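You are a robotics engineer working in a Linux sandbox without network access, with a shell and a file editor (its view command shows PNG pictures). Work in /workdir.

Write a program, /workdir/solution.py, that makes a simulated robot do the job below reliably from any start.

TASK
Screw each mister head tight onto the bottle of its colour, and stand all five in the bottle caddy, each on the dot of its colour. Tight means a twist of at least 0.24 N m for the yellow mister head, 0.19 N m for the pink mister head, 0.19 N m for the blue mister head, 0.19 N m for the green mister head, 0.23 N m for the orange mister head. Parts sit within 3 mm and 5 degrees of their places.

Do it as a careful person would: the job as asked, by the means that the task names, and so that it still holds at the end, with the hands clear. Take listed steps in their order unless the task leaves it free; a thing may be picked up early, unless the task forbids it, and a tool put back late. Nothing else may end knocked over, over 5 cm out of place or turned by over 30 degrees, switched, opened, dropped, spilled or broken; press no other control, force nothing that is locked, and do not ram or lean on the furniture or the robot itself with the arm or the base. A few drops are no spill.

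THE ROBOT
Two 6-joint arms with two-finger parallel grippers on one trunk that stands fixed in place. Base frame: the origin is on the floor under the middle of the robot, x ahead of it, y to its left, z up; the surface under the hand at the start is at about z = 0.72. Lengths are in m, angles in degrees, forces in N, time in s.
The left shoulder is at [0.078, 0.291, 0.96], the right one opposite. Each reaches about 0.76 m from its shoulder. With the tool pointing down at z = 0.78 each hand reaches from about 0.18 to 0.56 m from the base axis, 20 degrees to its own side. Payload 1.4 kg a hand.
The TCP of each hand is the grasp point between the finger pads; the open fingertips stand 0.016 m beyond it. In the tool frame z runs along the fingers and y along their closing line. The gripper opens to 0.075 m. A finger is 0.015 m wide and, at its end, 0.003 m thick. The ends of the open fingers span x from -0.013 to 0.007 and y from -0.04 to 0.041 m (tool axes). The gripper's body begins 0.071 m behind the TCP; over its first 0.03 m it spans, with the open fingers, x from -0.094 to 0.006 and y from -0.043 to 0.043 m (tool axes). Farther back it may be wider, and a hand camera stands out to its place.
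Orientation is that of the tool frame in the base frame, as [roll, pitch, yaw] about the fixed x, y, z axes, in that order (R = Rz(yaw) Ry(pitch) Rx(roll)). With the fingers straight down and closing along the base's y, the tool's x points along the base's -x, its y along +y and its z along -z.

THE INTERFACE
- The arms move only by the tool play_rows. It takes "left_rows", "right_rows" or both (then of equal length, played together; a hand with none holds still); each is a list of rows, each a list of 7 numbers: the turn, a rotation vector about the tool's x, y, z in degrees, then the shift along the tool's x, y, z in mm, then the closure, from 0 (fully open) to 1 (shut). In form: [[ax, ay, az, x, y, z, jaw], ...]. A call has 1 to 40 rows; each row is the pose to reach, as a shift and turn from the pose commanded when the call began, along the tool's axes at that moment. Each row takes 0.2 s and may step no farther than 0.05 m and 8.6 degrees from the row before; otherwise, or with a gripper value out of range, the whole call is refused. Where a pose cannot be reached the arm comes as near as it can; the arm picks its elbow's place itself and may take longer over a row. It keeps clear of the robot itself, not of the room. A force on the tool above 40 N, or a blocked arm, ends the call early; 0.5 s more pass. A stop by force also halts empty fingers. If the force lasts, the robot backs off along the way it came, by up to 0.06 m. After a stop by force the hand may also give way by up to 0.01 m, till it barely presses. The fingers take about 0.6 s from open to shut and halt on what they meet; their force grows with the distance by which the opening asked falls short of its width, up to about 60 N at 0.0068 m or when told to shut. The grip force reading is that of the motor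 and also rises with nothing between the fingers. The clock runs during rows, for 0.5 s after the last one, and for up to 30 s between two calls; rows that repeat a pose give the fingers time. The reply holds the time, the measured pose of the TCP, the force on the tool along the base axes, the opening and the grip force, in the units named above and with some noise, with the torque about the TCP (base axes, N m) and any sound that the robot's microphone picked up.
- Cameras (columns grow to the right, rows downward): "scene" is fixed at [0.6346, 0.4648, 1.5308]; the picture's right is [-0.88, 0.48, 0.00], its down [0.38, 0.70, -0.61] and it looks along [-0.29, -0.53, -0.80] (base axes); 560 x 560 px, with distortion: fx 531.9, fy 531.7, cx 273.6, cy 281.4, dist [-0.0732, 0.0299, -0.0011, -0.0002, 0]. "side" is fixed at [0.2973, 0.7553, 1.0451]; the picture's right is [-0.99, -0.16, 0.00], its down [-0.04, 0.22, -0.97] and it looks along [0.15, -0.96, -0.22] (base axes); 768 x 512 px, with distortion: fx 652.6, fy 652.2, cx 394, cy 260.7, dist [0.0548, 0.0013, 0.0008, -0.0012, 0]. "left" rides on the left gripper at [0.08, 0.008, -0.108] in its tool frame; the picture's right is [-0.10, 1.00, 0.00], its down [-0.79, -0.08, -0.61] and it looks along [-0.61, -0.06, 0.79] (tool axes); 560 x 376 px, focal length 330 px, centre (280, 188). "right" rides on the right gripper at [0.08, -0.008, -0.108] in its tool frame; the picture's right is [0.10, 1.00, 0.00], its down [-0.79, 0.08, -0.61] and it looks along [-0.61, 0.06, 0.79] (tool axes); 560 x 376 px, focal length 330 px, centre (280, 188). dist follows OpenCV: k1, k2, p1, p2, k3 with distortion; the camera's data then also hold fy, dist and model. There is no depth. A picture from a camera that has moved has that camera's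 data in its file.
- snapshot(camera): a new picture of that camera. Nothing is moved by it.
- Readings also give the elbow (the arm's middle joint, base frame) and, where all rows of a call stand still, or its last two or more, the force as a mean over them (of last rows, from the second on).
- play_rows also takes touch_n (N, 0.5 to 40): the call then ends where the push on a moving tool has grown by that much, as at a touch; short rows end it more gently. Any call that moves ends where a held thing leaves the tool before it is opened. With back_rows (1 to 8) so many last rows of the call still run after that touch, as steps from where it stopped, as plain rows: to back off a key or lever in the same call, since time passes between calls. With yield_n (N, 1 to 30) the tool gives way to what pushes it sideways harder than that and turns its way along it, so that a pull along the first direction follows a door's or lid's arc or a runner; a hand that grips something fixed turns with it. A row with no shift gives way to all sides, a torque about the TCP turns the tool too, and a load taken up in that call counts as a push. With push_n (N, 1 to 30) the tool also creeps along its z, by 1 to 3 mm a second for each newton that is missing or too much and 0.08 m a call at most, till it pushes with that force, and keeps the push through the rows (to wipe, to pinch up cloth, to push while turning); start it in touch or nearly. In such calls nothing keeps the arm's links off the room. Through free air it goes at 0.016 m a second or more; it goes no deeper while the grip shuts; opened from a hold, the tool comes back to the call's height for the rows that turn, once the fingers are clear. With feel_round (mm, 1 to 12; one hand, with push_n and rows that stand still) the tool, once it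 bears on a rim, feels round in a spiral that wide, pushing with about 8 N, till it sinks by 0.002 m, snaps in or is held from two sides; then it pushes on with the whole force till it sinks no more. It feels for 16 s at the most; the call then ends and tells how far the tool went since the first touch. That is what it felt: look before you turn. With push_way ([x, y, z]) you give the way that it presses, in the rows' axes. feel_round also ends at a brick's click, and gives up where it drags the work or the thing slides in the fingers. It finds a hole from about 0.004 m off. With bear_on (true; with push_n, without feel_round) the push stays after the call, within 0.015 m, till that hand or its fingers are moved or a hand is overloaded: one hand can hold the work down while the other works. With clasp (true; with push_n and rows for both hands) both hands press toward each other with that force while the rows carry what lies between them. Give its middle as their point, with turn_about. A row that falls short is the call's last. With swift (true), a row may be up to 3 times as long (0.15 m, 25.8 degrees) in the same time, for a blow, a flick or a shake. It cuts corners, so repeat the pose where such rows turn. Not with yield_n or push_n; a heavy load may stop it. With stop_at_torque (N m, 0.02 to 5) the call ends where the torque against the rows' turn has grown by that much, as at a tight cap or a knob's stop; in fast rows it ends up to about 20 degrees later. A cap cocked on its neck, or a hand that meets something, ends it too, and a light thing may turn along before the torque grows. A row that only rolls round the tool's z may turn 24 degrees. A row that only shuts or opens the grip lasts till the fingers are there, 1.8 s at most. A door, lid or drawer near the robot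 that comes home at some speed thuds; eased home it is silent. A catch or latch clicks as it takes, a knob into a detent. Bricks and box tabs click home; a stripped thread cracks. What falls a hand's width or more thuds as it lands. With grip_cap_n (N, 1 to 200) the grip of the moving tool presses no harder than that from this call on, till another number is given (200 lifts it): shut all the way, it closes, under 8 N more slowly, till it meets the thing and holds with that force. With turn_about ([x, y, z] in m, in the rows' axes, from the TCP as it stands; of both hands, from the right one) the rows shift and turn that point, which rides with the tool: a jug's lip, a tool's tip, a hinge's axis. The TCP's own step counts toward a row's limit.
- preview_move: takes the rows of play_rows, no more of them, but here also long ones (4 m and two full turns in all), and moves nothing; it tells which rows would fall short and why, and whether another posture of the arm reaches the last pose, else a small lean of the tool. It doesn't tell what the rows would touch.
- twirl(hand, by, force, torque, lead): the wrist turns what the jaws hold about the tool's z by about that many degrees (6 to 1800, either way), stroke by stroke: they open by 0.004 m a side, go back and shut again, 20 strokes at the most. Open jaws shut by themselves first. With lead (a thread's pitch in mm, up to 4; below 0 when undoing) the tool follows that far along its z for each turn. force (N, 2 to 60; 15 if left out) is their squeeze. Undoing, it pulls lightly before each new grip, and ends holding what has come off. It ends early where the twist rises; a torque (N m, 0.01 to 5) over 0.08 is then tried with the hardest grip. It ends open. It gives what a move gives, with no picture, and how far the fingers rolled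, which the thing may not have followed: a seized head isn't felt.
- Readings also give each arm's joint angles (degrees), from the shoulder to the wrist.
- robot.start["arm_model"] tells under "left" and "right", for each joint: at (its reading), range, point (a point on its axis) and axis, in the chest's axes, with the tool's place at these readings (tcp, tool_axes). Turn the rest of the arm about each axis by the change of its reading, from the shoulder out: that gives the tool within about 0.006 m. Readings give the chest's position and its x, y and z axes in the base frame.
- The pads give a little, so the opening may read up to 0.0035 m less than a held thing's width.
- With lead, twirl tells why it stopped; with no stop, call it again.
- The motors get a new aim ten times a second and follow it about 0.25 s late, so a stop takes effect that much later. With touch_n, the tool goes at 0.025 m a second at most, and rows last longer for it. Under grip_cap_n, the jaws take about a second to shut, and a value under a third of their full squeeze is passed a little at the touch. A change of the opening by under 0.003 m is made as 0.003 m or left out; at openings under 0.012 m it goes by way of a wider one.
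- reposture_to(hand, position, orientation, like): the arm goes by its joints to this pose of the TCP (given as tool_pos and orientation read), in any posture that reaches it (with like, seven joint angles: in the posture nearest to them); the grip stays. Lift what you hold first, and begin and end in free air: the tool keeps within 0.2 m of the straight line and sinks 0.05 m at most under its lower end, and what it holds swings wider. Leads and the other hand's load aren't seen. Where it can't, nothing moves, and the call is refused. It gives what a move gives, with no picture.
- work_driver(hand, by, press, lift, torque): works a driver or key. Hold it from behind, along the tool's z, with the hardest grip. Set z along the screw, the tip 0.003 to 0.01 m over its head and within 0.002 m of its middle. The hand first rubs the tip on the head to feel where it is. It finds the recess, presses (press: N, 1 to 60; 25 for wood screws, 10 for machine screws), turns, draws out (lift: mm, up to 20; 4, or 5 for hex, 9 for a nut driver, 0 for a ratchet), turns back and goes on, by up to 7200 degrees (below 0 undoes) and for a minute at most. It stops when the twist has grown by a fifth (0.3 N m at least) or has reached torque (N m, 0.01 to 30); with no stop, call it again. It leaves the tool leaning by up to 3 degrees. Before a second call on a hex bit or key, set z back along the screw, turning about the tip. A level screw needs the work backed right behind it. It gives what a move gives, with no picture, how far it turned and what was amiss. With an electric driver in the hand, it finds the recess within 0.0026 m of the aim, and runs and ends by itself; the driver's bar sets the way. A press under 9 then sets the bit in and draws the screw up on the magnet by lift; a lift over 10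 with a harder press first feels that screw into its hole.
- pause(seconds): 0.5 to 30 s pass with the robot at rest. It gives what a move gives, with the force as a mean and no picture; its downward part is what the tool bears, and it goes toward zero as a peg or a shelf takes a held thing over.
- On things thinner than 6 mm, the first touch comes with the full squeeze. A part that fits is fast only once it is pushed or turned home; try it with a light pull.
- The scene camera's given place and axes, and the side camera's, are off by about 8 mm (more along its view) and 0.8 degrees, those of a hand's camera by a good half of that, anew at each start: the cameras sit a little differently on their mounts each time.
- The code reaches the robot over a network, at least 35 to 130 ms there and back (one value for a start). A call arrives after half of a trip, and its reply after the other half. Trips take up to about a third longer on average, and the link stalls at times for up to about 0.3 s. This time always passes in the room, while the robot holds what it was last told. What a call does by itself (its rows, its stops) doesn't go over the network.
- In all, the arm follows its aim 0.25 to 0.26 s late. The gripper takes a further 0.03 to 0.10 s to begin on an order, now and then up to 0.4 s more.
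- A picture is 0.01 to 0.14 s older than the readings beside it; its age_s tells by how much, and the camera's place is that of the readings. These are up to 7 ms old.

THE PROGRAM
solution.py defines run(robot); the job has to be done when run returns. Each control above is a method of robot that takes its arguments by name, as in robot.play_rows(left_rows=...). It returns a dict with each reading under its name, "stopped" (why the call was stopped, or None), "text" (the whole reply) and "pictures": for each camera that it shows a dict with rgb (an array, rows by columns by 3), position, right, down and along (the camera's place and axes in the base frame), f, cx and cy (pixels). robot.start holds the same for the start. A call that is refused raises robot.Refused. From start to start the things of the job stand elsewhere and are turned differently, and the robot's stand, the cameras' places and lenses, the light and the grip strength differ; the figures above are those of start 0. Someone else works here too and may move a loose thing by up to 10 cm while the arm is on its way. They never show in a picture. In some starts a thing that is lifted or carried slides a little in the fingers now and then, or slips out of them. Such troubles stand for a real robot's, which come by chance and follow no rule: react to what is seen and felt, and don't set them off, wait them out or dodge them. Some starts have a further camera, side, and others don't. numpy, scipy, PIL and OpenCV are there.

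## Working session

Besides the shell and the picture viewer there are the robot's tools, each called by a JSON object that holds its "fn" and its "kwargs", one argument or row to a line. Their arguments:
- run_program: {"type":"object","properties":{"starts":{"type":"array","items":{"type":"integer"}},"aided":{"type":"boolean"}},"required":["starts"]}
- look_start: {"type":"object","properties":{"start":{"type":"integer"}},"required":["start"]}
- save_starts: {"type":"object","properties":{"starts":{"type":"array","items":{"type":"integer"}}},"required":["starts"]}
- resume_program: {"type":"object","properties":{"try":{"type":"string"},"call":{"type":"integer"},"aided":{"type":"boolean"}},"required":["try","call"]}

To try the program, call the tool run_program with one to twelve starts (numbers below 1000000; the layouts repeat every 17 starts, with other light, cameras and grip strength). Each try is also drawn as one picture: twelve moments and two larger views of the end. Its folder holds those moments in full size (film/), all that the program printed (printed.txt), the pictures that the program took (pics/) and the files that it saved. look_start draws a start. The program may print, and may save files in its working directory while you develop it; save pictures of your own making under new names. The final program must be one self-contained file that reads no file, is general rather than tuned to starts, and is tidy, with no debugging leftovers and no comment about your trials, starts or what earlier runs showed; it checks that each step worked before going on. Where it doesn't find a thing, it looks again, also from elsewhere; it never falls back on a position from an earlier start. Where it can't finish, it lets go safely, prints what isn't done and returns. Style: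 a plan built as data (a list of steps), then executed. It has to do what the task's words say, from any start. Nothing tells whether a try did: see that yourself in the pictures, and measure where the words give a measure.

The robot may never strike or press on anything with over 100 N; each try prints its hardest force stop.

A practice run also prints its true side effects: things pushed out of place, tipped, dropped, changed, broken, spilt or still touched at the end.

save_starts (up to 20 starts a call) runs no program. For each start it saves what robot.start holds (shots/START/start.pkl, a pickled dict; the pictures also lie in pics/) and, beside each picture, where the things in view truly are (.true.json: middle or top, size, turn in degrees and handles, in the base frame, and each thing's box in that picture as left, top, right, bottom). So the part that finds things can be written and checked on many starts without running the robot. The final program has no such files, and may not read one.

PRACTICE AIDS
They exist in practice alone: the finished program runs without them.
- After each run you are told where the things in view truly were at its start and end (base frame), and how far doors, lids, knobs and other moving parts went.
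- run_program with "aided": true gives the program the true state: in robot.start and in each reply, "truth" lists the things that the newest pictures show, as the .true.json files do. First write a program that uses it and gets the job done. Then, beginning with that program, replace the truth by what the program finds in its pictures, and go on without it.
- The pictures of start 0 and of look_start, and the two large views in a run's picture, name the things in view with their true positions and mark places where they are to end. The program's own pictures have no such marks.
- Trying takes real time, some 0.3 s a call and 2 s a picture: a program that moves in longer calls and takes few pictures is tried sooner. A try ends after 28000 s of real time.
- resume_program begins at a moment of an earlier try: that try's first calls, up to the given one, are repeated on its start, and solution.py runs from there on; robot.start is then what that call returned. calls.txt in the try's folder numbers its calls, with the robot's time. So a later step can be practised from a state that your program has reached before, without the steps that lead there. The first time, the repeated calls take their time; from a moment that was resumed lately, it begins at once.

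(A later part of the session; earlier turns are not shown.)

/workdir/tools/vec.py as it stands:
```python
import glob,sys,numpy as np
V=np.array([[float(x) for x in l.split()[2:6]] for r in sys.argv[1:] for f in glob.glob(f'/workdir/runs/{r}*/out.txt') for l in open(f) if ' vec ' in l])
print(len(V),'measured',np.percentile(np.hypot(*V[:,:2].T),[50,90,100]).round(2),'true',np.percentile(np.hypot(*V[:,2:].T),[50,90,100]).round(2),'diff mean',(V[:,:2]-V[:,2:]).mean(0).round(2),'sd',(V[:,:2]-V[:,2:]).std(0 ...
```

{"fn": "run_program", "kwargs": {
  "starts": [111,201,202,203,204,205,206,207,208,209,210,211],
  "aided": true
}}

```text
start 111: the program ran to its end; ended at 931 s after 522 calls; force stops 1, the hardest at 40 N; side effects: none; picture: runs/018_start111/film.png
truly, at the start (base frame, m): bottle caddy middle [0.407, 0.036, 0.74], turned -79.0 degrees; yellow mister bottle middle [0.343, 0.239, 0.766], turned -95.0 degrees; pink mister bottle middle [0.567, 0.146, 0.766], turned -79.0 degrees; blue mister bottle middle [0.257, 0.222, 0.766], turned -77.0 degrees; green mister bottle middle [0.573, 0.235, 0.766], turned -107.0 degrees; orange mister bottle middle [0.427, 0.243, 0.766], turned -96.0 degrees; yellow mister head middle [0.426, -0.182, 0.794], turned -86.0 degrees; pink mister head middle [0.297, -0.143, 0.794], turned 94.0 degrees; blue mister head middle [0.465, -0.132, 0.794], turned 94.0 degrees; green mister head middle [0.342, -0.187, 0.794], turned -86.0 degrees; orange mister head middle [0.381, -0.138, 0.794], turned 94.0 degrees; battery pack middle [0.418, 0.407, 0.736], turned -90.0 degrees; battery cover middle [0.414, 0.498, 0.727], turned -90.0 degrees; blue arcade button middle [0.483, 0.445, 0.734],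 turned -90.0 degrees; red arcade button middle [0.483, 0.509, 0.734], turned -90.0 degrees; screen cloth middle [0.501, -0.467, 0.741], its own corners [[0.494, -0.351, 0.721], [0.483, -0.453, 0.721], [0.431, -0.604, 0.721], [0.548, -0.413, 0.747]], 26% lying open
truly, at the end (base frame, m): bottle caddy middle [0.408, 0.036, 0.74], turned -79.0 degrees; yellow mister bottle middle [0.429, 0.11, 0.77], turned 20.0 degrees; pink mister bottle middle [0.442, 0.042, 0.77], turned -145.0 degrees; blue mister bottle middle [0.455, -0.023, 0.77], turned -39.0 degrees; green mister bottle middle [0.362, 0.096, 0.77], turned -34.0 degrees; orange mister bottle middle [0.389, -0.037, 0.77], turned 63.0 degrees; yellow mister head middle [0.435, 0.121, 0.795], turned -120.0 degrees; pink mister head middle [0.453, 0.036, 0.795], turned 150.0 degrees; blue mister head middle [0.462, -0.034, 0.795], turned 121.0 degrees; green mister head middle [0.351, 0.103, 0.795], turned -30.0 degrees; orange mister head middle [0.395, -0.048, 0.795], turned 120.0 degrees; battery pack middle [0.418, 0.407, 0.736], turned -90.0 degrees; battery cover middle [0.414, 0.498, 0.727], turned -90.0 degrees; blue arcade button middle [0.483, 0.445, 0.734], turned -90.0 degrees; screen cloth middle [0.501, -0.467, 0.741], its own corners [[0.494, -0.351, 0.721], [0.483, -0.453, 0.721], [0.431, -0.604, 0.721], [0.548, -0.413, 0.747]], 26% lying open; red arcade button middle [0.483, 0.509, 0.734], turned -90.0 degrees

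start 201: the program ran to its end; ended at 878 s after 491 calls; force stops 0; side effects: none; picture: runs/018_start201/film.png
truly, at the start (base frame, m): bottle caddy middle [0.396, 0.038, 0.74], turned -86.0 degrees; yellow mister bottle middle [0.342, 0.258, 0.766], turned -99.0 degrees; pink mister bottle middle [0.55, 0.111, 0.766], turned -77.0 degrees; blue mister bottle middle [0.25, 0.224, 0.766], turned -86.0 degrees; green mister bottle middle [0.497, 0.264, 0.766], turned -121.0 degrees; orange mister bottle middle [0.412, 0.234, 0.766], turned -90.0 degrees; yellow mister head middle [0.48, -0.195, 0.794], turned -95.0 degrees; pink mister head middle [0.359, -0.138, 0.794], turned 85.0 degrees; blue mister head middle [0.526, -0.151, 0.794], turned 85.0 degrees; green mister head middle [0.397, -0.188, 0.794], turned -95.0 degrees; orange mister head middle [0.442, -0.145, 0.794], turned 85.0 degrees; battery pack middle [0.418, 0.407, 0.736], turned -90.0 degrees; battery cover middle [0.414, 0.498, 0.727], turned -90.0 degrees; blue arcade button middle [0.483, 0.445, 0.734], turned -90.0 degrees; red arcade button middle [0.483, 0.509, 0.734], turned -90.0 degrees; screen cloth middle [0.501, -0.467, 0.741], its own corners [[0.494, -0.351, 0.721], [0.483, -0.453, 0.721], [0.431, -0.604, 0.721], [0.548, -0.413, 0.747]], 26% lying open
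truly, at the end (base frame, m): bottle caddy middle [0.396, 0.038, 0.74], turned -86.0 degrees; yellow mister bottle middle [0.425, 0.109, 0.77], turned 42.0 degrees; pink mister bottle middle [0.43, 0.041, 0.77], turned -161.0 degrees; blue mister bottle middle [0.436, -0.026, 0.77], turned 1.0 degrees; green mister bottle middle [0.357, 0.104, 0.77], turned -172.0 degrees; orange mister bottle middle [0.367, -0.032, 0.77], turned -37.0 degrees; yellow mister head middle [0.428, 0.121, 0.795], turned -105.0 degrees; pink mister head middle [0.441, 0.034, 0.795], turned 151.0 degrees; blue mister head middle [0.447, -0.033, 0.795], turned 151.0 degrees; green mister head middle [0.348, 0.113, 0.795], turned -44.0 degrees; orange mister head middle [0.355, -0.035, 0.795], turned 16.0 degrees; battery pack middle [0.418, 0.407, 0.736], turned -90.0 degrees; battery cover middle [0.414, 0.498, 0.727], turned -90.0 degrees; blue arcade button middle [0.483, 0.445, 0.734], turned -90.0 degrees; screen cloth middle [0.501, -0.467, 0.741], its own corners [[0.494, -0.351, 0.721], [0.483, -0.453, 0.721], [0.431, -0.604, 0.721], [0.548, -0.413, 0.747]], 26% lying open; red arcade button middle [0.483, 0.509, 0.734], turned -90.0 degrees

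start 202: the program ran to its end; ended at 1346 s after 695 calls; force stops 0; side effects: none; picture: runs/018_start202/film.png
truly, at the start (base frame, m): bottle caddy middle [0.44, 0.032, 0.74], turned -91.0 degrees; yellow mister bottle middle [0.342, 0.258, 0.766], turned -99.0 degrees; pink mister bottle middle [0.558, 0.142, 0.766], turned -95.0 degrees; blue mister bottle middle [0.264, 0.264, 0.766], turned -83.0 degrees; green mister bottle middle [0.543, 0.226, 0.766], turned -89.0 degrees; orange mister bottle middle [0.436, 0.206, 0.766], turned -87.0 degrees; yellow mister head middle [0.429, -0.189, 0.794], turned -86.0 degrees; pink mister head middle [0.301, -0.15, 0.794], turned 94.0 degrees; blue mister head middle [0.468, -0.139, 0.794], turned 94.0 degrees; green mister head middle [0.346, -0.194, 0.794], turned -86.0 degrees; orange mister head middle [0.385, -0.145, 0.794], turned 94.0 degrees; drip stand middle [0.386, -0.168, 0.768], turned -86.0 degrees; battery pack middle [0.418, 0.407, 0.736], turned -90.0 degrees; white arcade button middle [0.513, 0.385, 0.734], turned -90.0 degrees; blue arcade button middle [0.483, 0.445, 0.734], turned -90.0 degrees; white arcade button middle [0.578, 0.385, 0.734], turned -90.0 degrees
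truly, at the end (base frame, m): bottle caddy middle [0.44, 0.032, 0.74], turned -91.0 degrees; yellow mister bottle middle [0.475, 0.1, 0.77], turned 76.0 degrees; pink mister bottle middle [0.474, 0.032, 0.77], turned -163.0 degrees; blue mister bottle middle [0.474, -0.036, 0.77], turned 150.0 degrees; green mister bottle middle [0.3, 0.0, 0.766], turned -131.0 degrees; orange mister bottle middle [0.406, -0.036, 0.77], turned 119.0 degrees; yellow mister head middle [0.478, 0.112, 0.795], turned -105.0 degrees; pink mister head middle [0.485, 0.025, 0.795], turned 151.0 degrees; blue mister head middle [0.483, -0.045, 0.795], turned 135.0 degrees; green mister head middle [0.321, -0.171, 0.758], turned -20.0 degrees; orange mister head middle [0.413, -0.047, 0.795], turned 120.0 degrees; battery pack middle [0.418, 0.407, 0.736], turned -90.0 degrees; battery cover middle [0.414, 0.498, 0.727], turned -90.0 degrees; blue arcade button middle [0.483, 0.445, 0.734], turned -90.0 degrees; screen cloth middle [0.501, -0.467, 0.741], its own corners [[0.494, -0.351, 0.721], [0.483, -0.453, 0.721], [0.431, -0.604, 0.721], [0.548, -0.413, 0.747]], 26% lying open; drip stand middle [0.386, -0.168, 0.768], turned -86.0 degrees

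start 203: the program ran to its end; ended at 2648 s after 1226 calls; force stops 0; side effects: none; picture: runs/018_start203/film.png
truly, at the start (base frame, m): bottle caddy middle [0.463, 0.032, 0.74], turned -86.0 degrees; yellow mister bottle middle [0.342, 0.258, 0.766], turned -99.0 degrees; pink mister bottle middle [0.564, 0.192, 0.766], turned -88.0 degrees; blue mister bottle middle [0.258, 0.219, 0.766], turned -82.0 degrees; green mister bottle middle [0.487, 0.258, 0.766], turned -99.0 degrees; orange mister bottle middle [0.414, 0.208, 0.766], turned -81.0 degrees; yellow mister head middle [0.371, -0.185, 0.794], turned -93.0 degrees; pink mister head middle [0.247, -0.133, 0.794], turned 87.0 degrees; blue mister head middle [0.415, -0.141, 0.794], turned 87.0 degrees; green mister head middle [0.287, -0.181, 0.794], turned -93.0 degrees; orange mister head middle [0.331, -0.137, 0.794], turned 87.0 degrees; drip stand middle [0.33, -0.16, 0.768], turned -93.0 degrees; battery pack middle [0.418, 0.407, 0.736], turned -90.0 degrees; white arcade button middle [0.513, 0.385, 0.734], turned -90.0 degrees
truly, at the end (base frame, m): bottle caddy middle [0.464, 0.032, 0.74], turned -86.0 degrees; yellow mister bottle middle [0.486, 0.107, 0.775], turned -4.0 degrees; pink mister bottle middle [0.498, 0.033, 0.77], turned -94.0 degrees; blue mister bottle middle [0.503, -0.033, 0.77], turned -40.0 degrees; green mister bottle middle [0.435, 0.084, 0.771], turned 165.0 degrees; orange mister bottle middle [0.295, -0.003, 0.766], turned -85.0 degrees; yellow mister head middle [0.489, 0.109, 0.802], turned 174.0 degrees; pink mister head middle [0.511, 0.03, 0.795], turned 166.0 degrees; blue mister head middle [0.5, -0.045, 0.795], turned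 78.0 degrees; green mister head middle [0.439, 0.059, 0.782], turned 52.0 degrees; orange mister head middle [0.289, -0.014, 0.791], turned 59.0 degrees; battery pack middle [0.418, 0.407, 0.736], turned -90.0 degrees; battery cover middle [0.414, 0.498, 0.727], turned -90.0 degrees; blue arcade button middle [0.483, 0.445, 0.734], turned -90.0 degrees; drip stand middle [0.33, -0.16, 0.768], turned -93.0 degrees; screen cloth middle [0.501, -0.467, 0.741], its own corners [[0.494, -0.351, 0.721], [0.483, -0.453, 0.721], [0.431, -0.604, 0.721], [0.548, -0.413, 0.747]], 26% lying open

start 204: the program ran to its end; ended at 1108 s after 576 calls; force stops 0; side effects: none; picture: runs/018_start204/film.png
truly, at the start (base frame, m): bottle caddy middle [0.396, 0.046, 0.74], turned -99.0 degrees; yellow mister bottle middle [0.342, 0.258, 0.766], turned -99.0 degrees; pink mister bottle middle [0.544, 0.097, 0.766], turned -114.0 degrees; blue mister bottle middle [0.257, 0.256, 0.766], turned -94.0 degrees; green mister bottle middle [0.544, 0.228, 0.766], turned -100.0 degrees; orange mister bottle middle [0.428, 0.247, 0.766], turned -102.0 degrees; yellow mister head middle [0.435, -0.18, 0.794], turned -90.0 degrees; pink mister head middle [0.31, -0.132, 0.794], turned 90.0 degrees; blue mister head middle [0.478, -0.133, 0.794], turned 90.0 degrees; green mister head middle [0.351, -0.179, 0.794], turned -90.0 degrees; orange mister head middle [0.394, -0.133, 0.794], turned 90.0 degrees; drip stand middle [0.394, -0.156, 0.768], turned -90.0 degrees; battery pack middle [0.418, 0.407, 0.736], turned -90.0 degrees; battery cover middle [0.414, 0.498, 0.727], turned -90.0 degrees; blue arcade button middle [0.483, 0.445, 0.734], turned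 -90.0 degrees; red arcade button middle [0.483, 0.509, 0.734], turned -90.0 degrees
truly, at the end (base frame, m): bottle caddy middle [0.396, 0.046, 0.74], turned -99.0 degrees; yellow mister bottle middle [0.441, 0.108, 0.77], turned 16.0 degrees; pink mister bottle middle [0.43, 0.042, 0.77], turned 179.0 degrees; blue mister bottle middle [0.419, -0.025, 0.77], turned -54.0 degrees; green mister bottle middle [0.373, 0.12, 0.77], turned 19.0 degrees; orange mister bottle middle [0.506, 0.259, 0.749], turned -82.0 degrees; yellow mister head middle [0.447, 0.119, 0.795], turned -121.0 degrees; pink mister head middle [0.441, 0.036, 0.795], turned 150.0 degrees; blue mister head middle [0.428, -0.034, 0.795], turned 135.0 degrees; green mister head middle [0.361, 0.123, 0.795], turned -15.0 degrees; orange mister head middle [0.394, -0.133, 0.794], turned 90.0 degrees; battery pack middle [0.418, 0.407, 0.736], turned -90.0 degrees; battery cover middle [0.414, 0.498, 0.727], turned -90.0 degrees; screen cloth middle [0.501, -0.467, 0.741], its own corners [[0.494, -0.351, 0.721], [0.483, -0.453, 0.721], [0.431, -0.604, 0.721], [0.548, -0.413, 0.747]], 26% lying open; white arcade button middle [0.513, 0.385, 0.734], turned -90.0 degrees; drip stand middle [0.394, -0.156, 0.768], turned -90.0 degrees

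start 205: the program ran to its end; ended at 1067 s after 623 calls; force stops 0; side effects: none; picture: runs/018_start205/film.png
truly, at the start (base frame, m): bottle caddy middle [0.438, 0.045, 0.74], turned -89.0 degrees; yellow mister bottle middle [0.342, 0.258, 0.766], turned -99.0 degrees; pink mister bottle middle [0.57, 0.211, 0.766], turned -99.0 degrees; blue mister bottle middle [0.263, 0.213, 0.766], turned -67.0 degrees; green mister bottle middle [0.487, 0.258, 0.766], turned -99.0 degrees; orange mister bottle middle [0.414, 0.208, 0.766], turned -81.0 degrees; yellow mister head middle [0.487, -0.189, 0.794], turned -79.0 degrees; pink mister head middle [0.354, -0.168, 0.794], turned 101.0 degrees; blue mister head middle [0.519, -0.135, 0.794], turned 101.0 degrees; green mister head middle [0.404, -0.205, 0.794], turned -79.0 degrees; orange mister head middle [0.437, -0.151, 0.794], turned 101.0 degrees; battery pack middle [0.418, 0.407, 0.736], turned -90.0 degrees; battery cover middle [0.414, 0.498, 0.727], turned -90.0 degrees; blue arcade button middle [0.483, 0.445, 0.734], turned -90.0 degrees; screen cloth middle [0.501, -0.467, 0.741], its own corners [[0.494, -0.351, 0.721], [0.483, -0.453, 0.721], [0.431, -0.604, 0.721], [0.548, -0.413, 0.747]], 26% lying open; red arcade button middle [0.483, 0.509, 0.734], turned -90.0 degrees
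truly, at the end (base frame, m): bottle caddy middle [0.439, 0.045, 0.74], turned -89.0 degrees; yellow mister bottle middle [0.472, 0.113, 0.77], turned -115.0 degrees; pink mister bottle middle [0.474, 0.045, 0.77], turned -137.0 degrees; blue mister bottle middle [0.473, -0.022, 0.77], turned 1.0 degrees; green mister bottle middle [0.404, 0.112, 0.77], turned 121.0 degrees; orange mister bottle middle [0.406, -0.022, 0.77], turned 106.0 degrees; yellow mister head middle [0.478, 0.124, 0.795], turned -120.0 degrees; pink mister head middle [0.485, 0.038, 0.795], turned 149.0 degrees; blue mister head middle [0.484, -0.028, 0.795], turned 150.0 degrees; green mister head middle [0.398, 0.101, 0.795], turned 60.0 degrees; orange mister head middle [0.397, -0.013, 0.795], turned -46.0 degrees; battery pack middle [0.418, 0.407, 0.736], turned -90.0 degrees; battery cover middle [0.414, 0.498, 0.727], turned -90.0 degrees; blue arcade button middle [0.483, 0.445, 0.734], turned -90.0 degrees; red arcade button middle [0.483, 0.509, 0.734], turned -90.0 degrees; screen cloth middle [0.501, -0.467, 0.741], its own corners [[0.494, -0.351, 0.721], [0.483, -0.453, 0.721], [0.431, -0.604, 0.721], [0.548, -0.413, 0.747]], 26% lying open

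start 206: the program ran to its end; ended at 2339 s after 1174 calls; force stops 0; side effects: none; picture: runs/018_start206/film.png
truly, at the start (base frame, m): bottle caddy middle [0.381, 0.044, 0.74], turned -99.0 degrees; yellow mister bottle middle [0.342, 0.258, 0.766], turned -99.0 degrees; pink mister bottle middle [0.574, 0.098, 0.766], turned -96.0 degrees; blue mister bottle middle [0.257, 0.232, 0.766], turned -72.0 degrees; green mister bottle middle [0.548, 0.183, 0.766], turned -69.0 degrees; orange mister bottle middle [0.413, 0.207, 0.766], turned -90.0 degrees; yellow mister head middle [0.495, -0.178, 0.794], turned -80.0 degrees; pink mister head middle [0.363, -0.153, 0.794], turned 100.0 degrees; blue mister head middle [0.528, -0.125, 0.794], turned 100.0 degrees; green mister head middle [0.412, -0.192, 0.794], turned -80.0 degrees; orange mister head middle [0.446, -0.139, 0.794], turned 100.0 degrees; screen cloth middle [0.501, -0.467, 0.741], its own corners [[0.494, -0.351, 0.721], [0.483, -0.453, 0.721], [0.431, -0.604, 0.721], [0.548, -0.413, 0.747]], 26% lying open; drip stand middle [0.449, -0.162, 0.768], turned -80.0 degrees; battery pack middle [0.418, 0.407, 0.736], turned -90.0 degrees; white arcade button middle [0.513, 0.385, 0.734], turned -90.0 degrees; screen spray middle [0.653, -0.45, 0.771], turned -90.0 degrees
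truly, at the end (base frame, m): bottle caddy middle [0.381, 0.044, 0.74], turned -99.0 degrees; yellow mister bottle middle [0.425, 0.106, 0.77], turned 32.0 degrees; pink mister bottle middle [0.415, 0.039, 0.77], turned -142.0 degrees; blue mister bottle middle [0.404, -0.029, 0.77], turned -61.0 degrees; green mister bottle middle [0.348, 0.105, 0.775], turned 155.0 degrees; orange mister bottle middle [0.338, -0.018, 0.77], turned 145.0 degrees; yellow mister head middle [0.432, 0.117, 0.795], turned -120.0 degrees; pink mister head middle [0.426, 0.033, 0.795], turned 150.0 degrees; blue mister head middle [0.413, -0.038, 0.795], turned 135.0 degrees; green mister head middle [0.331, 0.102, 0.796], turned -12.0 degrees; orange mister head middle [0.329, -0.009, 0.795], turned -45.0 degrees; battery pack middle [0.418, 0.407, 0.736], turned -90.0 degrees; battery cover middle [0.414, 0.498, 0.727], turned -90.0 degrees; blue arcade button middle [0.483, 0.445, 0.734], turned -90.0 degrees; screen cloth middle [0.501, -0.467, 0.741], its own corners [[0.494, -0.351, 0.721], [0.483, -0.453, 0.721], [0.431, -0.604, 0.721], [0.548, -0.413, 0.747]], 26% lying open; red arcade button middle [0.483, 0.509, 0.734], turned -90.0 degrees

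start 207: the program ran to its end; ended at 944 s after 513 calls; force stops 0; side effects: none; picture: runs/018_start207/film.png
truly, at the start (base frame, m): bottle caddy middle [0.39, 0.032, 0.74], turned -68.0 degrees; yellow mister bottle middle [0.342, 0.258, 0.766], turned -99.0 degrees; pink mister bottle middle [0.574, 0.24, 0.766], turned -67.0 degrees; blue mister bottle middle [0.258, 0.233, 0.766], turned -89.0 degrees; green mister bottle middle [0.487, 0.258, 0.766], turned -99.0 degrees; orange mister bottle middle [0.414, 0.208, 0.766], turned -81.0 degrees; yellow mister head middle [0.521, -0.203, 0.794], turned -94.0 degrees; pink mister head middle [0.398, -0.148, 0.794], turned 86.0 degrees; blue mister head middle [0.566, -0.159, 0.794], turned 86.0 degrees; green mister head middle [0.437, -0.197, 0.794], turned -94.0 degrees; orange mister head middle [0.482, -0.153, 0.794], turned 86.0 degrees; battery cover middle [0.414, 0.498, 0.727], turned -90.0 degrees; battery pack middle [0.418, 0.407, 0.736], turned -90.0 degrees; blue arcade button middle [0.483, 0.445, 0.734], turned -90.0 degrees; red arcade button middle [0.483, 0.509, 0.734], turned -90.0 degrees; screen cloth middle [0.501, -0.467, 0.741], its own corners [[0.494, -0.351, 0.721], [0.483, -0.453, 0.721], [0.431, -0.604, 0.721], [0.548, -0.413, 0.747]], 26% lying open
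truly, at the end (base frame, m): bottle caddy middle [0.39, 0.032, 0.74], turned -68.0 degrees; yellow mister bottle middle [0.397, 0.108, 0.77], turned -90.0 degrees; pink mister bottle middle [0.422, 0.045, 0.77], turned -71.0 degrees; blue mister bottle middle [0.447, -0.018, 0.77], turned 174.0 degrees; green mister bottle middle [0.333, 0.083, 0.77], turned 75.0 degrees; orange mister bottle middle [0.384, -0.044, 0.77], turned 109.0 degrees; yellow mister head middle [0.403, 0.119, 0.795], turned -120.0 degrees; pink mister head middle [0.431, 0.054, 0.795], turned -135.0 degrees; blue mister head middle [0.456, -0.027, 0.795], turned 135.0 degrees; green mister head middle [0.344, 0.077, 0.795], turned 150.0 degrees; orange mister head middle [0.393, -0.052, 0.795], turned 136.0 degrees; battery pack middle [0.418, 0.407, 0.736], turned -90.0 degrees; battery cover middle [0.414, 0.498, 0.727], turned -90.0 degrees; blue arcade button middle [0.483, 0.445, 0.734], turned -90.0 degrees; screen cloth middle [0.501, -0.467, 0.741], its own corners [[0.494, -0.351, 0.721], [0.483, -0.453, 0.721], [0.431, -0.604, 0.721], [0.548, -0.413, 0.747]], 26% lying open; red arcade button middle [0.483, 0.509, 0.734], turned -90.0 degrees

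start 208: the program ran to its end; ended at 1103 s after 572 calls; force stops 0; side effects: none; picture: runs/018_start208/film.png
truly, at the start (base frame, m): bottle caddy middle [0.395, 0.04, 0.74], turned -98.0 degrees; yellow mister bottle middle [0.342, 0.258, 0.766], turned -99.0 degrees; pink mister bottle middle [0.561, 0.144, 0.766], turned -100.0 degrees; blue mister bottle middle [0.263, 0.247, 0.766], turned -75.0 degrees; green mister bottle middle [0.494, 0.237, 0.766], turned -117.0 degrees; orange mister bottle middle [0.414, 0.208, 0.766], turned -81.0 degrees; yellow mister head middle [0.407, -0.195, 0.794], turned -97.0 degrees; pink mister head middle [0.288, -0.133, 0.794], turned 83.0 degrees; blue mister head middle [0.455, -0.154, 0.794], turned 83.0 degrees; green mister head middle [0.324, -0.184, 0.794], turned -97.0 degrees; orange mister head middle [0.371, -0.143, 0.794], turned 83.0 degrees; battery cover middle [0.414, 0.498, 0.727], turned -90.0 degrees; battery pack middle [0.418, 0.407, 0.736], turned -90.0 degrees; screen cloth middle [0.501, -0.467, 0.741], its own corners [[0.494, -0.351, 0.721], [0.483, -0.453, 0.721], [0.431, -0.604, 0.721], [0.548, -0.413, 0.747]], 26% lying open; blue arcade button middle [0.483, 0.445, 0.734], turned -90.0 degrees; red arcade button middle [0.483, 0.509, 0.734], turned -90.0 degrees
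truly, at the end (base frame, m): bottle caddy middle [0.395, 0.04, 0.74], turned -98.0 degrees; yellow mister bottle middle [0.285, 0.123, 0.749], turned -38.0 degrees; pink mister bottle middle [0.429, 0.035, 0.77], turned -137.0 degrees; blue mister bottle middle [0.418, -0.031, 0.77], turned -94.0 degrees; green mister bottle middle [0.371, 0.111, 0.77], turned -14.0 degrees; orange mister bottle middle [0.352, -0.022, 0.77], turned -162.0 degrees; yellow mister head middle [0.407, -0.195, 0.794], turned -97.0 degrees; pink mister head middle [0.44, 0.029, 0.795], turned 151.0 degrees; blue mister head middle [0.427, -0.04, 0.795], turned 135.0 degrees; green mister head middle [0.371, 0.098, 0.795], turned 90.0 degrees; orange mister head middle [0.355, -0.034, 0.795], turned 105.0 degrees; battery pack middle [0.418, 0.407, 0.736], turned -90.0 degrees; battery cover middle [0.414, 0.498, 0.727], turned -90.0 degrees; blue arcade button middle [0.483, 0.445, 0.734], turned -90.0 degrees; red arcade button middle [0.483, 0.509, 0.734], turned -90.0 degrees; white arcade button middle [0.513, 0.385, 0.734], turned -90.0 degrees

start 209: the program ran to its end; ended at 945 s after 529 calls; force stops 0; side effects: none; picture: runs/018_start209/film.png
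truly, at the start (base frame, m): bottle caddy middle [0.375, 0.046, 0.74], turned -92.0 degrees; yellow mister bottle middle [0.34, 0.253, 0.766], turned -94.0 degrees; pink mister bottle middle [0.525, 0.153, 0.766], turned -87.0 degrees; blue mister bottle middle [0.26, 0.233, 0.766], turned -71.0 degrees; green mister bottle middle [0.508, 0.259, 0.766], turned -113.0 degrees; orange mister bottle middle [0.413, 0.235, 0.766], turned -86.0 degrees; yellow mister head middle [0.529, -0.17, 0.794], turned -87.0 degrees; pink mister head middle [0.4, -0.13, 0.794], turned 93.0 degrees; blue mister head middle [0.568, -0.121, 0.794], turned 93.0 degrees; green mister head middle [0.445, -0.175, 0.794], turned -87.0 degrees; orange mister head middle [0.484, -0.126, 0.794], turned 93.0 degrees; battery cover middle [0.414, 0.498, 0.727], turned -90.0 degrees; battery pack middle [0.418, 0.407, 0.736], turned -90.0 degrees; blue arcade button middle [0.483, 0.445, 0.734], turned -90.0 degrees; red arcade button middle [0.483, 0.509, 0.734], turned -90.0 degrees; screen cloth middle [0.501, -0.467, 0.741], its own corners [[0.494, -0.351, 0.721], [0.483, -0.453, 0.721], [0.431, -0.604, 0.721], [0.548, -0.413, 0.747]], 26% lying open
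truly, at the end (base frame, m): bottle caddy middle [0.375, 0.046, 0.74], turned -92.0 degrees; yellow mister bottle middle [0.411, 0.112, 0.77], turned -129.0 degrees; pink mister bottle middle [0.408, 0.044, 0.77], turned -135.0 degrees; blue mister bottle middle [0.405, -0.023, 0.77], turned -29.0 degrees; green mister bottle middle [0.344, 0.116, 0.77], turned -139.0 degrees; orange mister bottle middle [0.339, -0.02, 0.77], turned 175.0 degrees; yellow mister head middle [0.417, 0.123, 0.795], turned -120.0 degrees; pink mister head middle [0.419, 0.037, 0.795], turned 150.0 degrees; blue mister head middle [0.414, -0.032, 0.795], turned 136.0 degrees; green mister head middle [0.331, 0.119, 0.795], turned -15.0 degrees; orange mister head middle [0.345, -0.03, 0.795], turned 120.0 degrees; battery pack middle [0.418, 0.407, 0.736], turned -90.0 degrees; battery cover middle [0.414, 0.498, 0.727], turned -90.0 degrees; blue arcade button middle [0.483, 0.445, 0.734], turned -90.0 degrees; screen cloth middle [0.501, -0.467, 0.741], its own corners [[0.494, -0.351, 0.721], [0.483, -0.453, 0.721], [0.431, -0.604, 0.721], [0.548, -0.413, 0.747]], 26% lying open; red arcade button middle [0.483, 0.509, 0.734], turned -90.0 degrees

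start 210: the program ran to its end; ended at 962 s after 545 calls; force stops 0; side effects: none; picture: runs/018_start210/film.png
truly, at the start (base frame, m): bottle caddy middle [0.479, 0.045, 0.74], turned -94.0 degrees; yellow mister bottle middle [0.442, 0.233, 0.766], turned -87.0 degrees; pink mister bottle middle [0.657, 0.097, 0.766], turned -101.0 degrees; blue mister bottle middle [0.354, 0.24, 0.766], turned -89.0 degrees; green mister bottle middle [0.591, 0.269, 0.766], turned -92.0 degrees; orange mister bottle middle [0.515, 0.204, 0.766], turned -91.0 degrees; yellow mister head middle [0.484, -0.168, 0.794], turned -86.0 degrees; pink mister head middle [0.355, -0.13, 0.794], turned 94.0 degrees; blue mister head middle [0.523, -0.119, 0.794], turned 94.0 degrees; green mister head middle [0.4, -0.174, 0.794], turned -86.0 degrees; orange mister head middle [0.439, -0.124, 0.794], turned 94.0 degrees; battery pack middle [0.518, 0.407, 0.736], turned -90.0 degrees; screen cloth middle [0.601, -0.467, 0.741], its own corners [[0.594, -0.351, 0.721], [0.583, -0.453, 0.721], [0.531, -0.604, 0.721], [0.648, -0.413, 0.747]], 26% lying open; white arcade button middle [0.613, 0.385, 0.734], turned -90.0 degrees; drip stand middle [0.44, -0.148, 0.768], turned -86.0 degrees; blue arcade button middle [0.583, 0.445, 0.734], turned -90.0 degrees
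truly, at the end (base frame, m): bottle caddy middle [0.479, 0.045, 0.74], turned -94.0 degrees; yellow mister bottle middle [0.517, 0.11, 0.77], turned 29.0 degrees; pink mister bottle middle [0.513, 0.043, 0.77], turned -118.0 degrees; blue mister bottle middle [0.508, -0.026, 0.77], turned 147.0 degrees; green mister bottle middle [0.45, 0.115, 0.77], turned 116.0 degrees; orange mister bottle middle [0.44, -0.02, 0.77], turned -108.0 degrees; yellow mister head middle [0.529, 0.107, 0.795], turned 165.0 degrees; pink mister head middle [0.524, 0.037, 0.795], turned 150.0 degrees; blue mister head middle [0.502, -0.037, 0.795], turned 60.0 degrees; green mister head middle [0.437, 0.115, 0.795], turned 0.0 degrees; orange mister head middle [0.431, -0.011, 0.795], turned -45.0 degrees; battery pack middle [0.518, 0.407, 0.736], turned -90.0 degrees; battery cover middle [0.514, 0.498, 0.727], turned -90.0 degrees; drip stand middle [0.44, -0.148, 0.768], turned -86.0 degrees; blue arcade button middle [0.583, 0.445, 0.734], turned -90.0 degrees; red arcade button middle [0.583, 0.509, 0.734], turned -90.0 degrees

start 211: the program ran to its end; ended at 969 s after 522 calls; force stops 0; side effects: none; picture: runs/018_start211/film.png
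truly, at the start (base frame, m): bottle caddy middle [0.403, 0.051, 0.74], turned -88.0 degrees; yellow mister bottle middle [0.342, 0.258, 0.766], turned -99.0 degrees; pink mister bottle middle [0.596, 0.111, 0.766], turned -114.0 degrees; blue mister bottle middle [0.264, 0.208, 0.766], turned -104.0 degrees; green mister bottle middle [0.502, 0.209, 0.766], turned -78.0 degrees; orange mister bottle middle [0.414, 0.208, 0.766], turned -81.0 degrees; yellow mister head middle [0.455, -0.181, 0.794], turned -81.0 degrees; pink mister head middle [0.323, -0.154, 0.794], turned 99.0 degrees; blue mister head middle [0.489, -0.129, 0.794], turned 99.0 degrees; green mister head middle [0.372, -0.194, 0.794], turned -81.0 degrees; orange mister head middle [0.406, -0.141, 0.794], turned 99.0 degrees; screen cloth middle [0.501, -0.467, 0.741], its own corners [[0.494, -0.351, 0.721], [0.483, -0.453, 0.721], [0.431, -0.604, 0.721], [0.548, -0.413, 0.747]], 26% lying open; drip stand middle [0.41, -0.164, 0.768], turned -81.0 degrees; battery pack middle [0.418, 0.407, 0.736], turned -90.0 degrees; white arcade button middle [0.513, 0.385, 0.734], turned -90.0 degrees; blue arcade button middle [0.483, 0.445, 0.734], turned -90.0 degrees
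truly, at the end (base frame, m): bottle caddy middle [0.403, 0.051, 0.74], turned -88.0 degrees; yellow mister bottle middle [0.434, 0.119, 0.77], turned 47.0 degrees; pink mister bottle middle [0.438, 0.052, 0.77], turned 137.0 degrees; blue mister bottle middle [0.439, -0.015, 0.77], turned 71.0 degrees; green mister bottle middle [0.367, 0.118, 0.77], turned -7.0 degrees; orange mister bottle middle [0.373, -0.018, 0.77], turned 48.0 degrees; yellow mister head middle [0.437, 0.132, 0.795], turned -104.0 degrees; pink mister head middle [0.449, 0.046, 0.795], turned 150.0 degrees; blue mister head middle [0.446, -0.026, 0.795], turned 121.0 degrees; green mister head middle [0.361, 0.107, 0.795], turned 61.0 degrees; orange mister head middle [0.379, -0.029, 0.795], turned 120.0 degrees; battery pack middle [0.418, 0.407, 0.736], turned -90.0 degrees; battery cover middle [0.414, 0.498, 0.727], turned -90.0 degrees; blue arcade button middle [0.483, 0.445, 0.734], turned -90.0 degrees; red arcade button middle [0.483, 0.509, 0.734], turned -90.0 degrees; screen cloth middle [0.501, -0.467, 0.741], its own corners [[0.494, -0.351, 0.721], [0.483, -0.453, 0.721], [0.431, -0.604, 0.721], [0.548, -0.413, 0.747]], 26% lying open
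```

```bash
cd /workdir; python tools/sum.py 018 5; python tools/vec.py 018
```

```text
===== 018_start111 522 calls 522 real 995 cpu 106
[15 stand_in_caddy blue] 300    stopped: stopped in row 7 (right hand): the force on the tool passed its limit at 40 N (the readings are from after the
[15 stand_in_caddy blue] 300 stand in caddy: the right arm was stopped: stopped in row 7 (right hand): the force on the tool passed its limit at 40 N (the 
  strokes 361 364 365 364 360 off 1.0 0.7 1.3 1.6 1.5 lift 0.9/0.0 0.9/0.0 0.9/0.0 0.9/0.0 0.9/0.1 {'gr-b': 1, 'bl-m': 2, 'or-m': 2} +2
===== 018_start201 491 calls 491 real 949 cpu 106
[21 bring_bottle orange] 401 JUMP 401 search r or-b d[-100.3 -3.1 0. ] tilt 0.0 e[-1.1 0.4 -0.2] T0
  strokes 359 364 358 364 365 362 off 0.3 0.4 0.8 0.8 0.9 lift 0.9/0.0 0.8/0.2 0.9/0.0 0.9/0.1 0.9/0.1 {'or-b': 2, 'bl-m': 1} +1
===== 018_start202 695 calls 695 real 1129 cpu 122
[6 bring_bottle pink] 149 JUMP 149 set_down l pi-b* d[-2.6 -7.1 1.1] tilt 1.9 e[0.8 0.1 -0.8] T2
[17 seat_head green] 376    stopped: stopped in row 11 (right hand): the held thing left the tool; the commanded pose is now the measured one
[17 seat_head green] 376 seat head: the green head slipped out of the right hand
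[17 seat_head green] 422 seat head: the green head was not found
[17 seat_head green] 470 seat head: the green head was not found
  strokes 359 365 358 364 359 off 0.5 0.7 1.1 0.9 lift 0.9/0.0 0.9/0.0 0.9/0.0 0.9/0.0 {'gr-h': 35} +10
===== 018_start203 1226 calls 1226 real 1901 cpu 213
[9 tighten pink] 185 JUMP 185 tighten lr pi-m* d[-5.9 1.5 0.9] tilt 46.1 e[0.3 -0.1 0.7] e[-1. -0.4 1. ] T46
[22 seat_head orange] 457    stopped: stopped in row 5 (right hand): the held thing left the tool; the commanded pose is now the measured one
[22 seat_head orange] 457 seat head: the orange head slipped out of the right hand
[22 seat_head orange] 476 JUMP 476 grasp r or-h d[-0.7 -0.1 -53.5] tilt 0.5 e[-0. -0.1 -0. ] T0
[25 stand_in_caddy orange] 545 JUMP ye-m d[-10.8 25.7 -0. ] tilt 0.0 e[-10.8 25.6 -0.2] e[-11.8 26.5 -1. ] T0 JUMP pi-m d[-10.9 25.7 0. ] tilt 0.0 e[-11.1 26.2 -0.2] e[-11.5 25.9 -1. ] T0 JUMP bl-m d[-10.9 26.2 0. ] tilt 0.0 e[-10.4 25.8 -0.2] e[-10.5 26.2 -1. ] T0 JUMP gr-m d[-10.9 25.8 -0. ] tilt 0.0 e[-10.8 26. -0.2] e[-10.8 26.6 -1. ] T0
  strokes 362 370 371 358 369 358 365 off 0.6 0.3 1.3 1.1 1.1 4.1 0.7 4.3 lift 0.9/0.0 0.9/0.0 0.9/0.0 0.9/0.0 0.9/0.0 {'-c': 42, 'ye-m': 47, 'pi-m': 46, 'bl-m': 47, 'gr-m': 4, 'or-m': 4} +48
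===== 018_start204 576 calls 576 real 1027 cpu 111
[6 bring_bottle pink] 142 JUMP 142 set_down l pi-b* d[-4. -4.7 0. ] tilt 2.3 e[0.7 0.6 -0.6] T2
[21 bring_bottle orange] 442    stopped: stopped in row 5 (left hand): the held thing left the tool; the commanded pose is now the measured one
[21 bring_bottle orange] 442 bring bottle: the orange bottle slipped out of the left hand
[21 bring_bottle orange] 450 JUMP 450 search l or-b d[-0.5 4.3 -41.7] tilt 0.0 e[-1.3 3.9 -0.2] T0
[21 bring_bottle orange] 458    stopped: stopped in row 4 (left hand): the held thing left the tool; the commanded pose is now the measured one
  strokes 358 363 359 375 363 off 0.9 1.1 0.8 0.8 lift 0.9/0.0 0.9/0.0 0.9/0.0 0.9/0.0 {'or-b': 29} +12
===== 018_start205 623 calls 623 real 1083 cpu 115
[25 stand_in_caddy orange] 534 stand in caddy: the orange mister stands 2.5 mm off its dot
[25 stand_in_caddy orange] 561 stand in caddy: the orange mister stands 3.5 mm off its dot
[25 stand_in_caddy orange] 590 stand in caddy: the orange mister stands 2.4 mm off its dot
  strokes 357 364 364 358 364 364 370 off 0.4 1.8 0.8 0.1 2.5 3.5 2.4 0.6 lift 0.9/0.0 0.9/0.0 0.9/0.0 0.9/0.0 0.9/0.0 {'-c': 3, 'bl-m': 1} +3
===== 018_start206 1174 calls 1174 real 1747 cpu 224
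[25 stand_in_caddy orange] 503 JUMP pi-m d[18. -67.3 0. ] tilt 0.0 e[18.4 -66.9 -0.2] e[17.9 -66.8 -1. ] T0 JUMP bl-m d[17.7 -66.2 0. ] tilt 0.0 e[18.5 -67.6 -0.2] e[18. -67.1 -1. ] T0 JUMP gr-m d[18.1 -66.9 -0. ] tilt 0.0 e[18.4 -66.7 -0.2] e[18.8 -66.5 -1. ] T0
[25 stand_in_caddy orange] 519 JUMP ye-m d[ 2. -74. -0.] tilt 0.0 e[ 2.8 -73.6 -0.2] e[ 1.8 -74.2 -1. ] T0
[25 stand_in_caddy orange] 525 stand in caddy: the orange mister could not be lined up with the caddy
[25 stand_in_caddy orange] 568 stand in caddy: the orange mister could not be lined up with the caddy
[25 stand_in_caddy orange] 595 stand in caddy: the orange mister could not be lined up with the caddy
  strokes 360 365 359 365 364 359 off 0.5 0.5 0.9 0.8 4.2 0.7 2.4 lift 0.9/0.0 0.8/0.0 0.9/0.0 0.9/0.0 0.9/0.0 {'-c': 36, 'ye-m': 48, 'pi-m': 6, 'bl-m': 48, 'gr-m': 48, 'or-m': 5} +39
===== 018_start207 513 calls 513 real 983 cpu 105
  strokes 357 364 358 368 364 357 off 0.3 0.5 0.7 0.7 0.5 lift 0.9/0.0 0.9/0.0 0.9/0.0 0.9/0.0 0.9/0.0 {'bl-m': 1} +0
===== 018_start208 572 calls 572 real 1052 cpu 118
[1 bring_bottle yellow] 41    stopped: stopped in row 5 (left hand): the held thing left the tool; the commanded pose is now the measured one
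[1 bring_bottle yellow] 41 bring bottle: the yellow bottle slipped out of the left hand
[1 bring_bottle yellow] 68 bring bottle: the yellow bottle was not found
[1 bring_bottle yellow] 94 bring bottle: the yellow bottle was not found
[1 bring_bottle yellow] 119 bring bottle: the yellow bottle was not found
  strokes 363 358 367 358 364 360 off 1.2 1.7 0.7 0.3 lift 0.9/0.0 0.9/0.0 0.9/0.0 0.9/0.0 {'ye-b': 35} +9
===== 018_start209 528 calls 528 real 1032 cpu 108
[4 tighten yellow] 89 tighten: a move was refused: row 1 steps farther than a row can; nothing moved
[6 bring_bottle pink] 154 JUMP 154 grasp l pi-b d[60.6 -77.8 0. ] tilt 0.0 e[-0.3 1. -0.2] T0
  strokes 358 365 358 365 357 365 365 357 off 0.2 1.0 0.1 0.5 1.2 lift 0.9/0.0 0.9/0.0 0.9/0.0 0.9/0.0 0.9/0.0 {'bl-h*': 1} +2
===== 018_start210 545 calls 545 real 1025 cpu 105
[21 bring_bottle orange] 441 JUMP 441 search l or-b d[-55.2 5.3 -0. ] tilt 0.0 e[-0.5 4.5 -0.2] T0
  strokes 360 363 359 377 366 358 369 off 0.2 1.6 1.0 0.6 0.3 lift 0.9/0.0 0.9/0.0 0.9/0.0 0.9/0.0 0.9/0.0 {'pi-b': 1, 'or-b': 1} +1
===== 018_start211 522 calls 522 real 1009 cpu 108
[6 bring_bottle pink] 141 JUMP 141 search r pi-b d[8.3 82.3 -0. ] tilt 0.0 e[2.1 1.5 -0.2] T0
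[6 bring_bottle pink] 155 JUMP 155 set_down l pi-b* d[-4.7 -4.4 -0.2] tilt 3.7 e[0.9 0.2 -0.5] T4
  strokes 359 363 368 364 364 off 1.2 0.7 1.2 1.1 1.1 lift 0.9/0.0 0.9/0.1 0.9/0.0 0.9/0.0 0.9/0.1 {'pi-b': 2, 'bl-m': 1} +2
65 measured [0.84 2.11 4.27] true [0.85 1.62 2.09] diff mean [-0.05 -0.32] sd [0.78 1.24]
```

```bash
cd /workdir; ls; ls src tools; wc -l src/*; ls runs | tail -30
```

```text
e1.py
e2.py
e3.py
e4.py
e5.py
e6.py
e7.py
e8.py
e9.py
out
pics
runs
shots
solution.py
src
start0
tools
src:
a_geometry.py
b_shapes.py
c_vision.py
d_arm.py
e_world.py
f_carry.py
g_job.py

tools:
air.py
body.py
build.py
calls.py
design.py
dev.py
dog.py
ed.py
exp.py
fake.py
fake2.py
fake3.py
fitmodel.py
kin0.py
lib.py
mk.sh
mont.py
ortho.py
pba.py
pic.py
see.py
sfm.py
shapefit.py
sum.py
sv.py
t1.py
t2.py
t3.py
t4.py
t5.py
t6.py
t7.py
t8.py
t9.py
vec.py
viz.py
wrap.py
zs.py
  123 src/a_geometry.py
  182 src/b_shapes.py
  373 src/c_vision.py
  237 src/d_arm.py
  192 src/e_world.py
  167 src/f_carry.py
  308 src/g_job.py
 1582 total
014_start0
015_start0
016_start103
016_start104
016_start105
016_start106
016_start107
016_start108
017_start109
017_start110
017_start111
017_start112
017_start113
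017_start114
017_start115
017_start116
017_start117
017_start118
018_start111
018_start201
018_start202
018_start203
018_start204
018_start205
018_start206
018_start207
018_start208
018_start209
018_start210
018_start211
```

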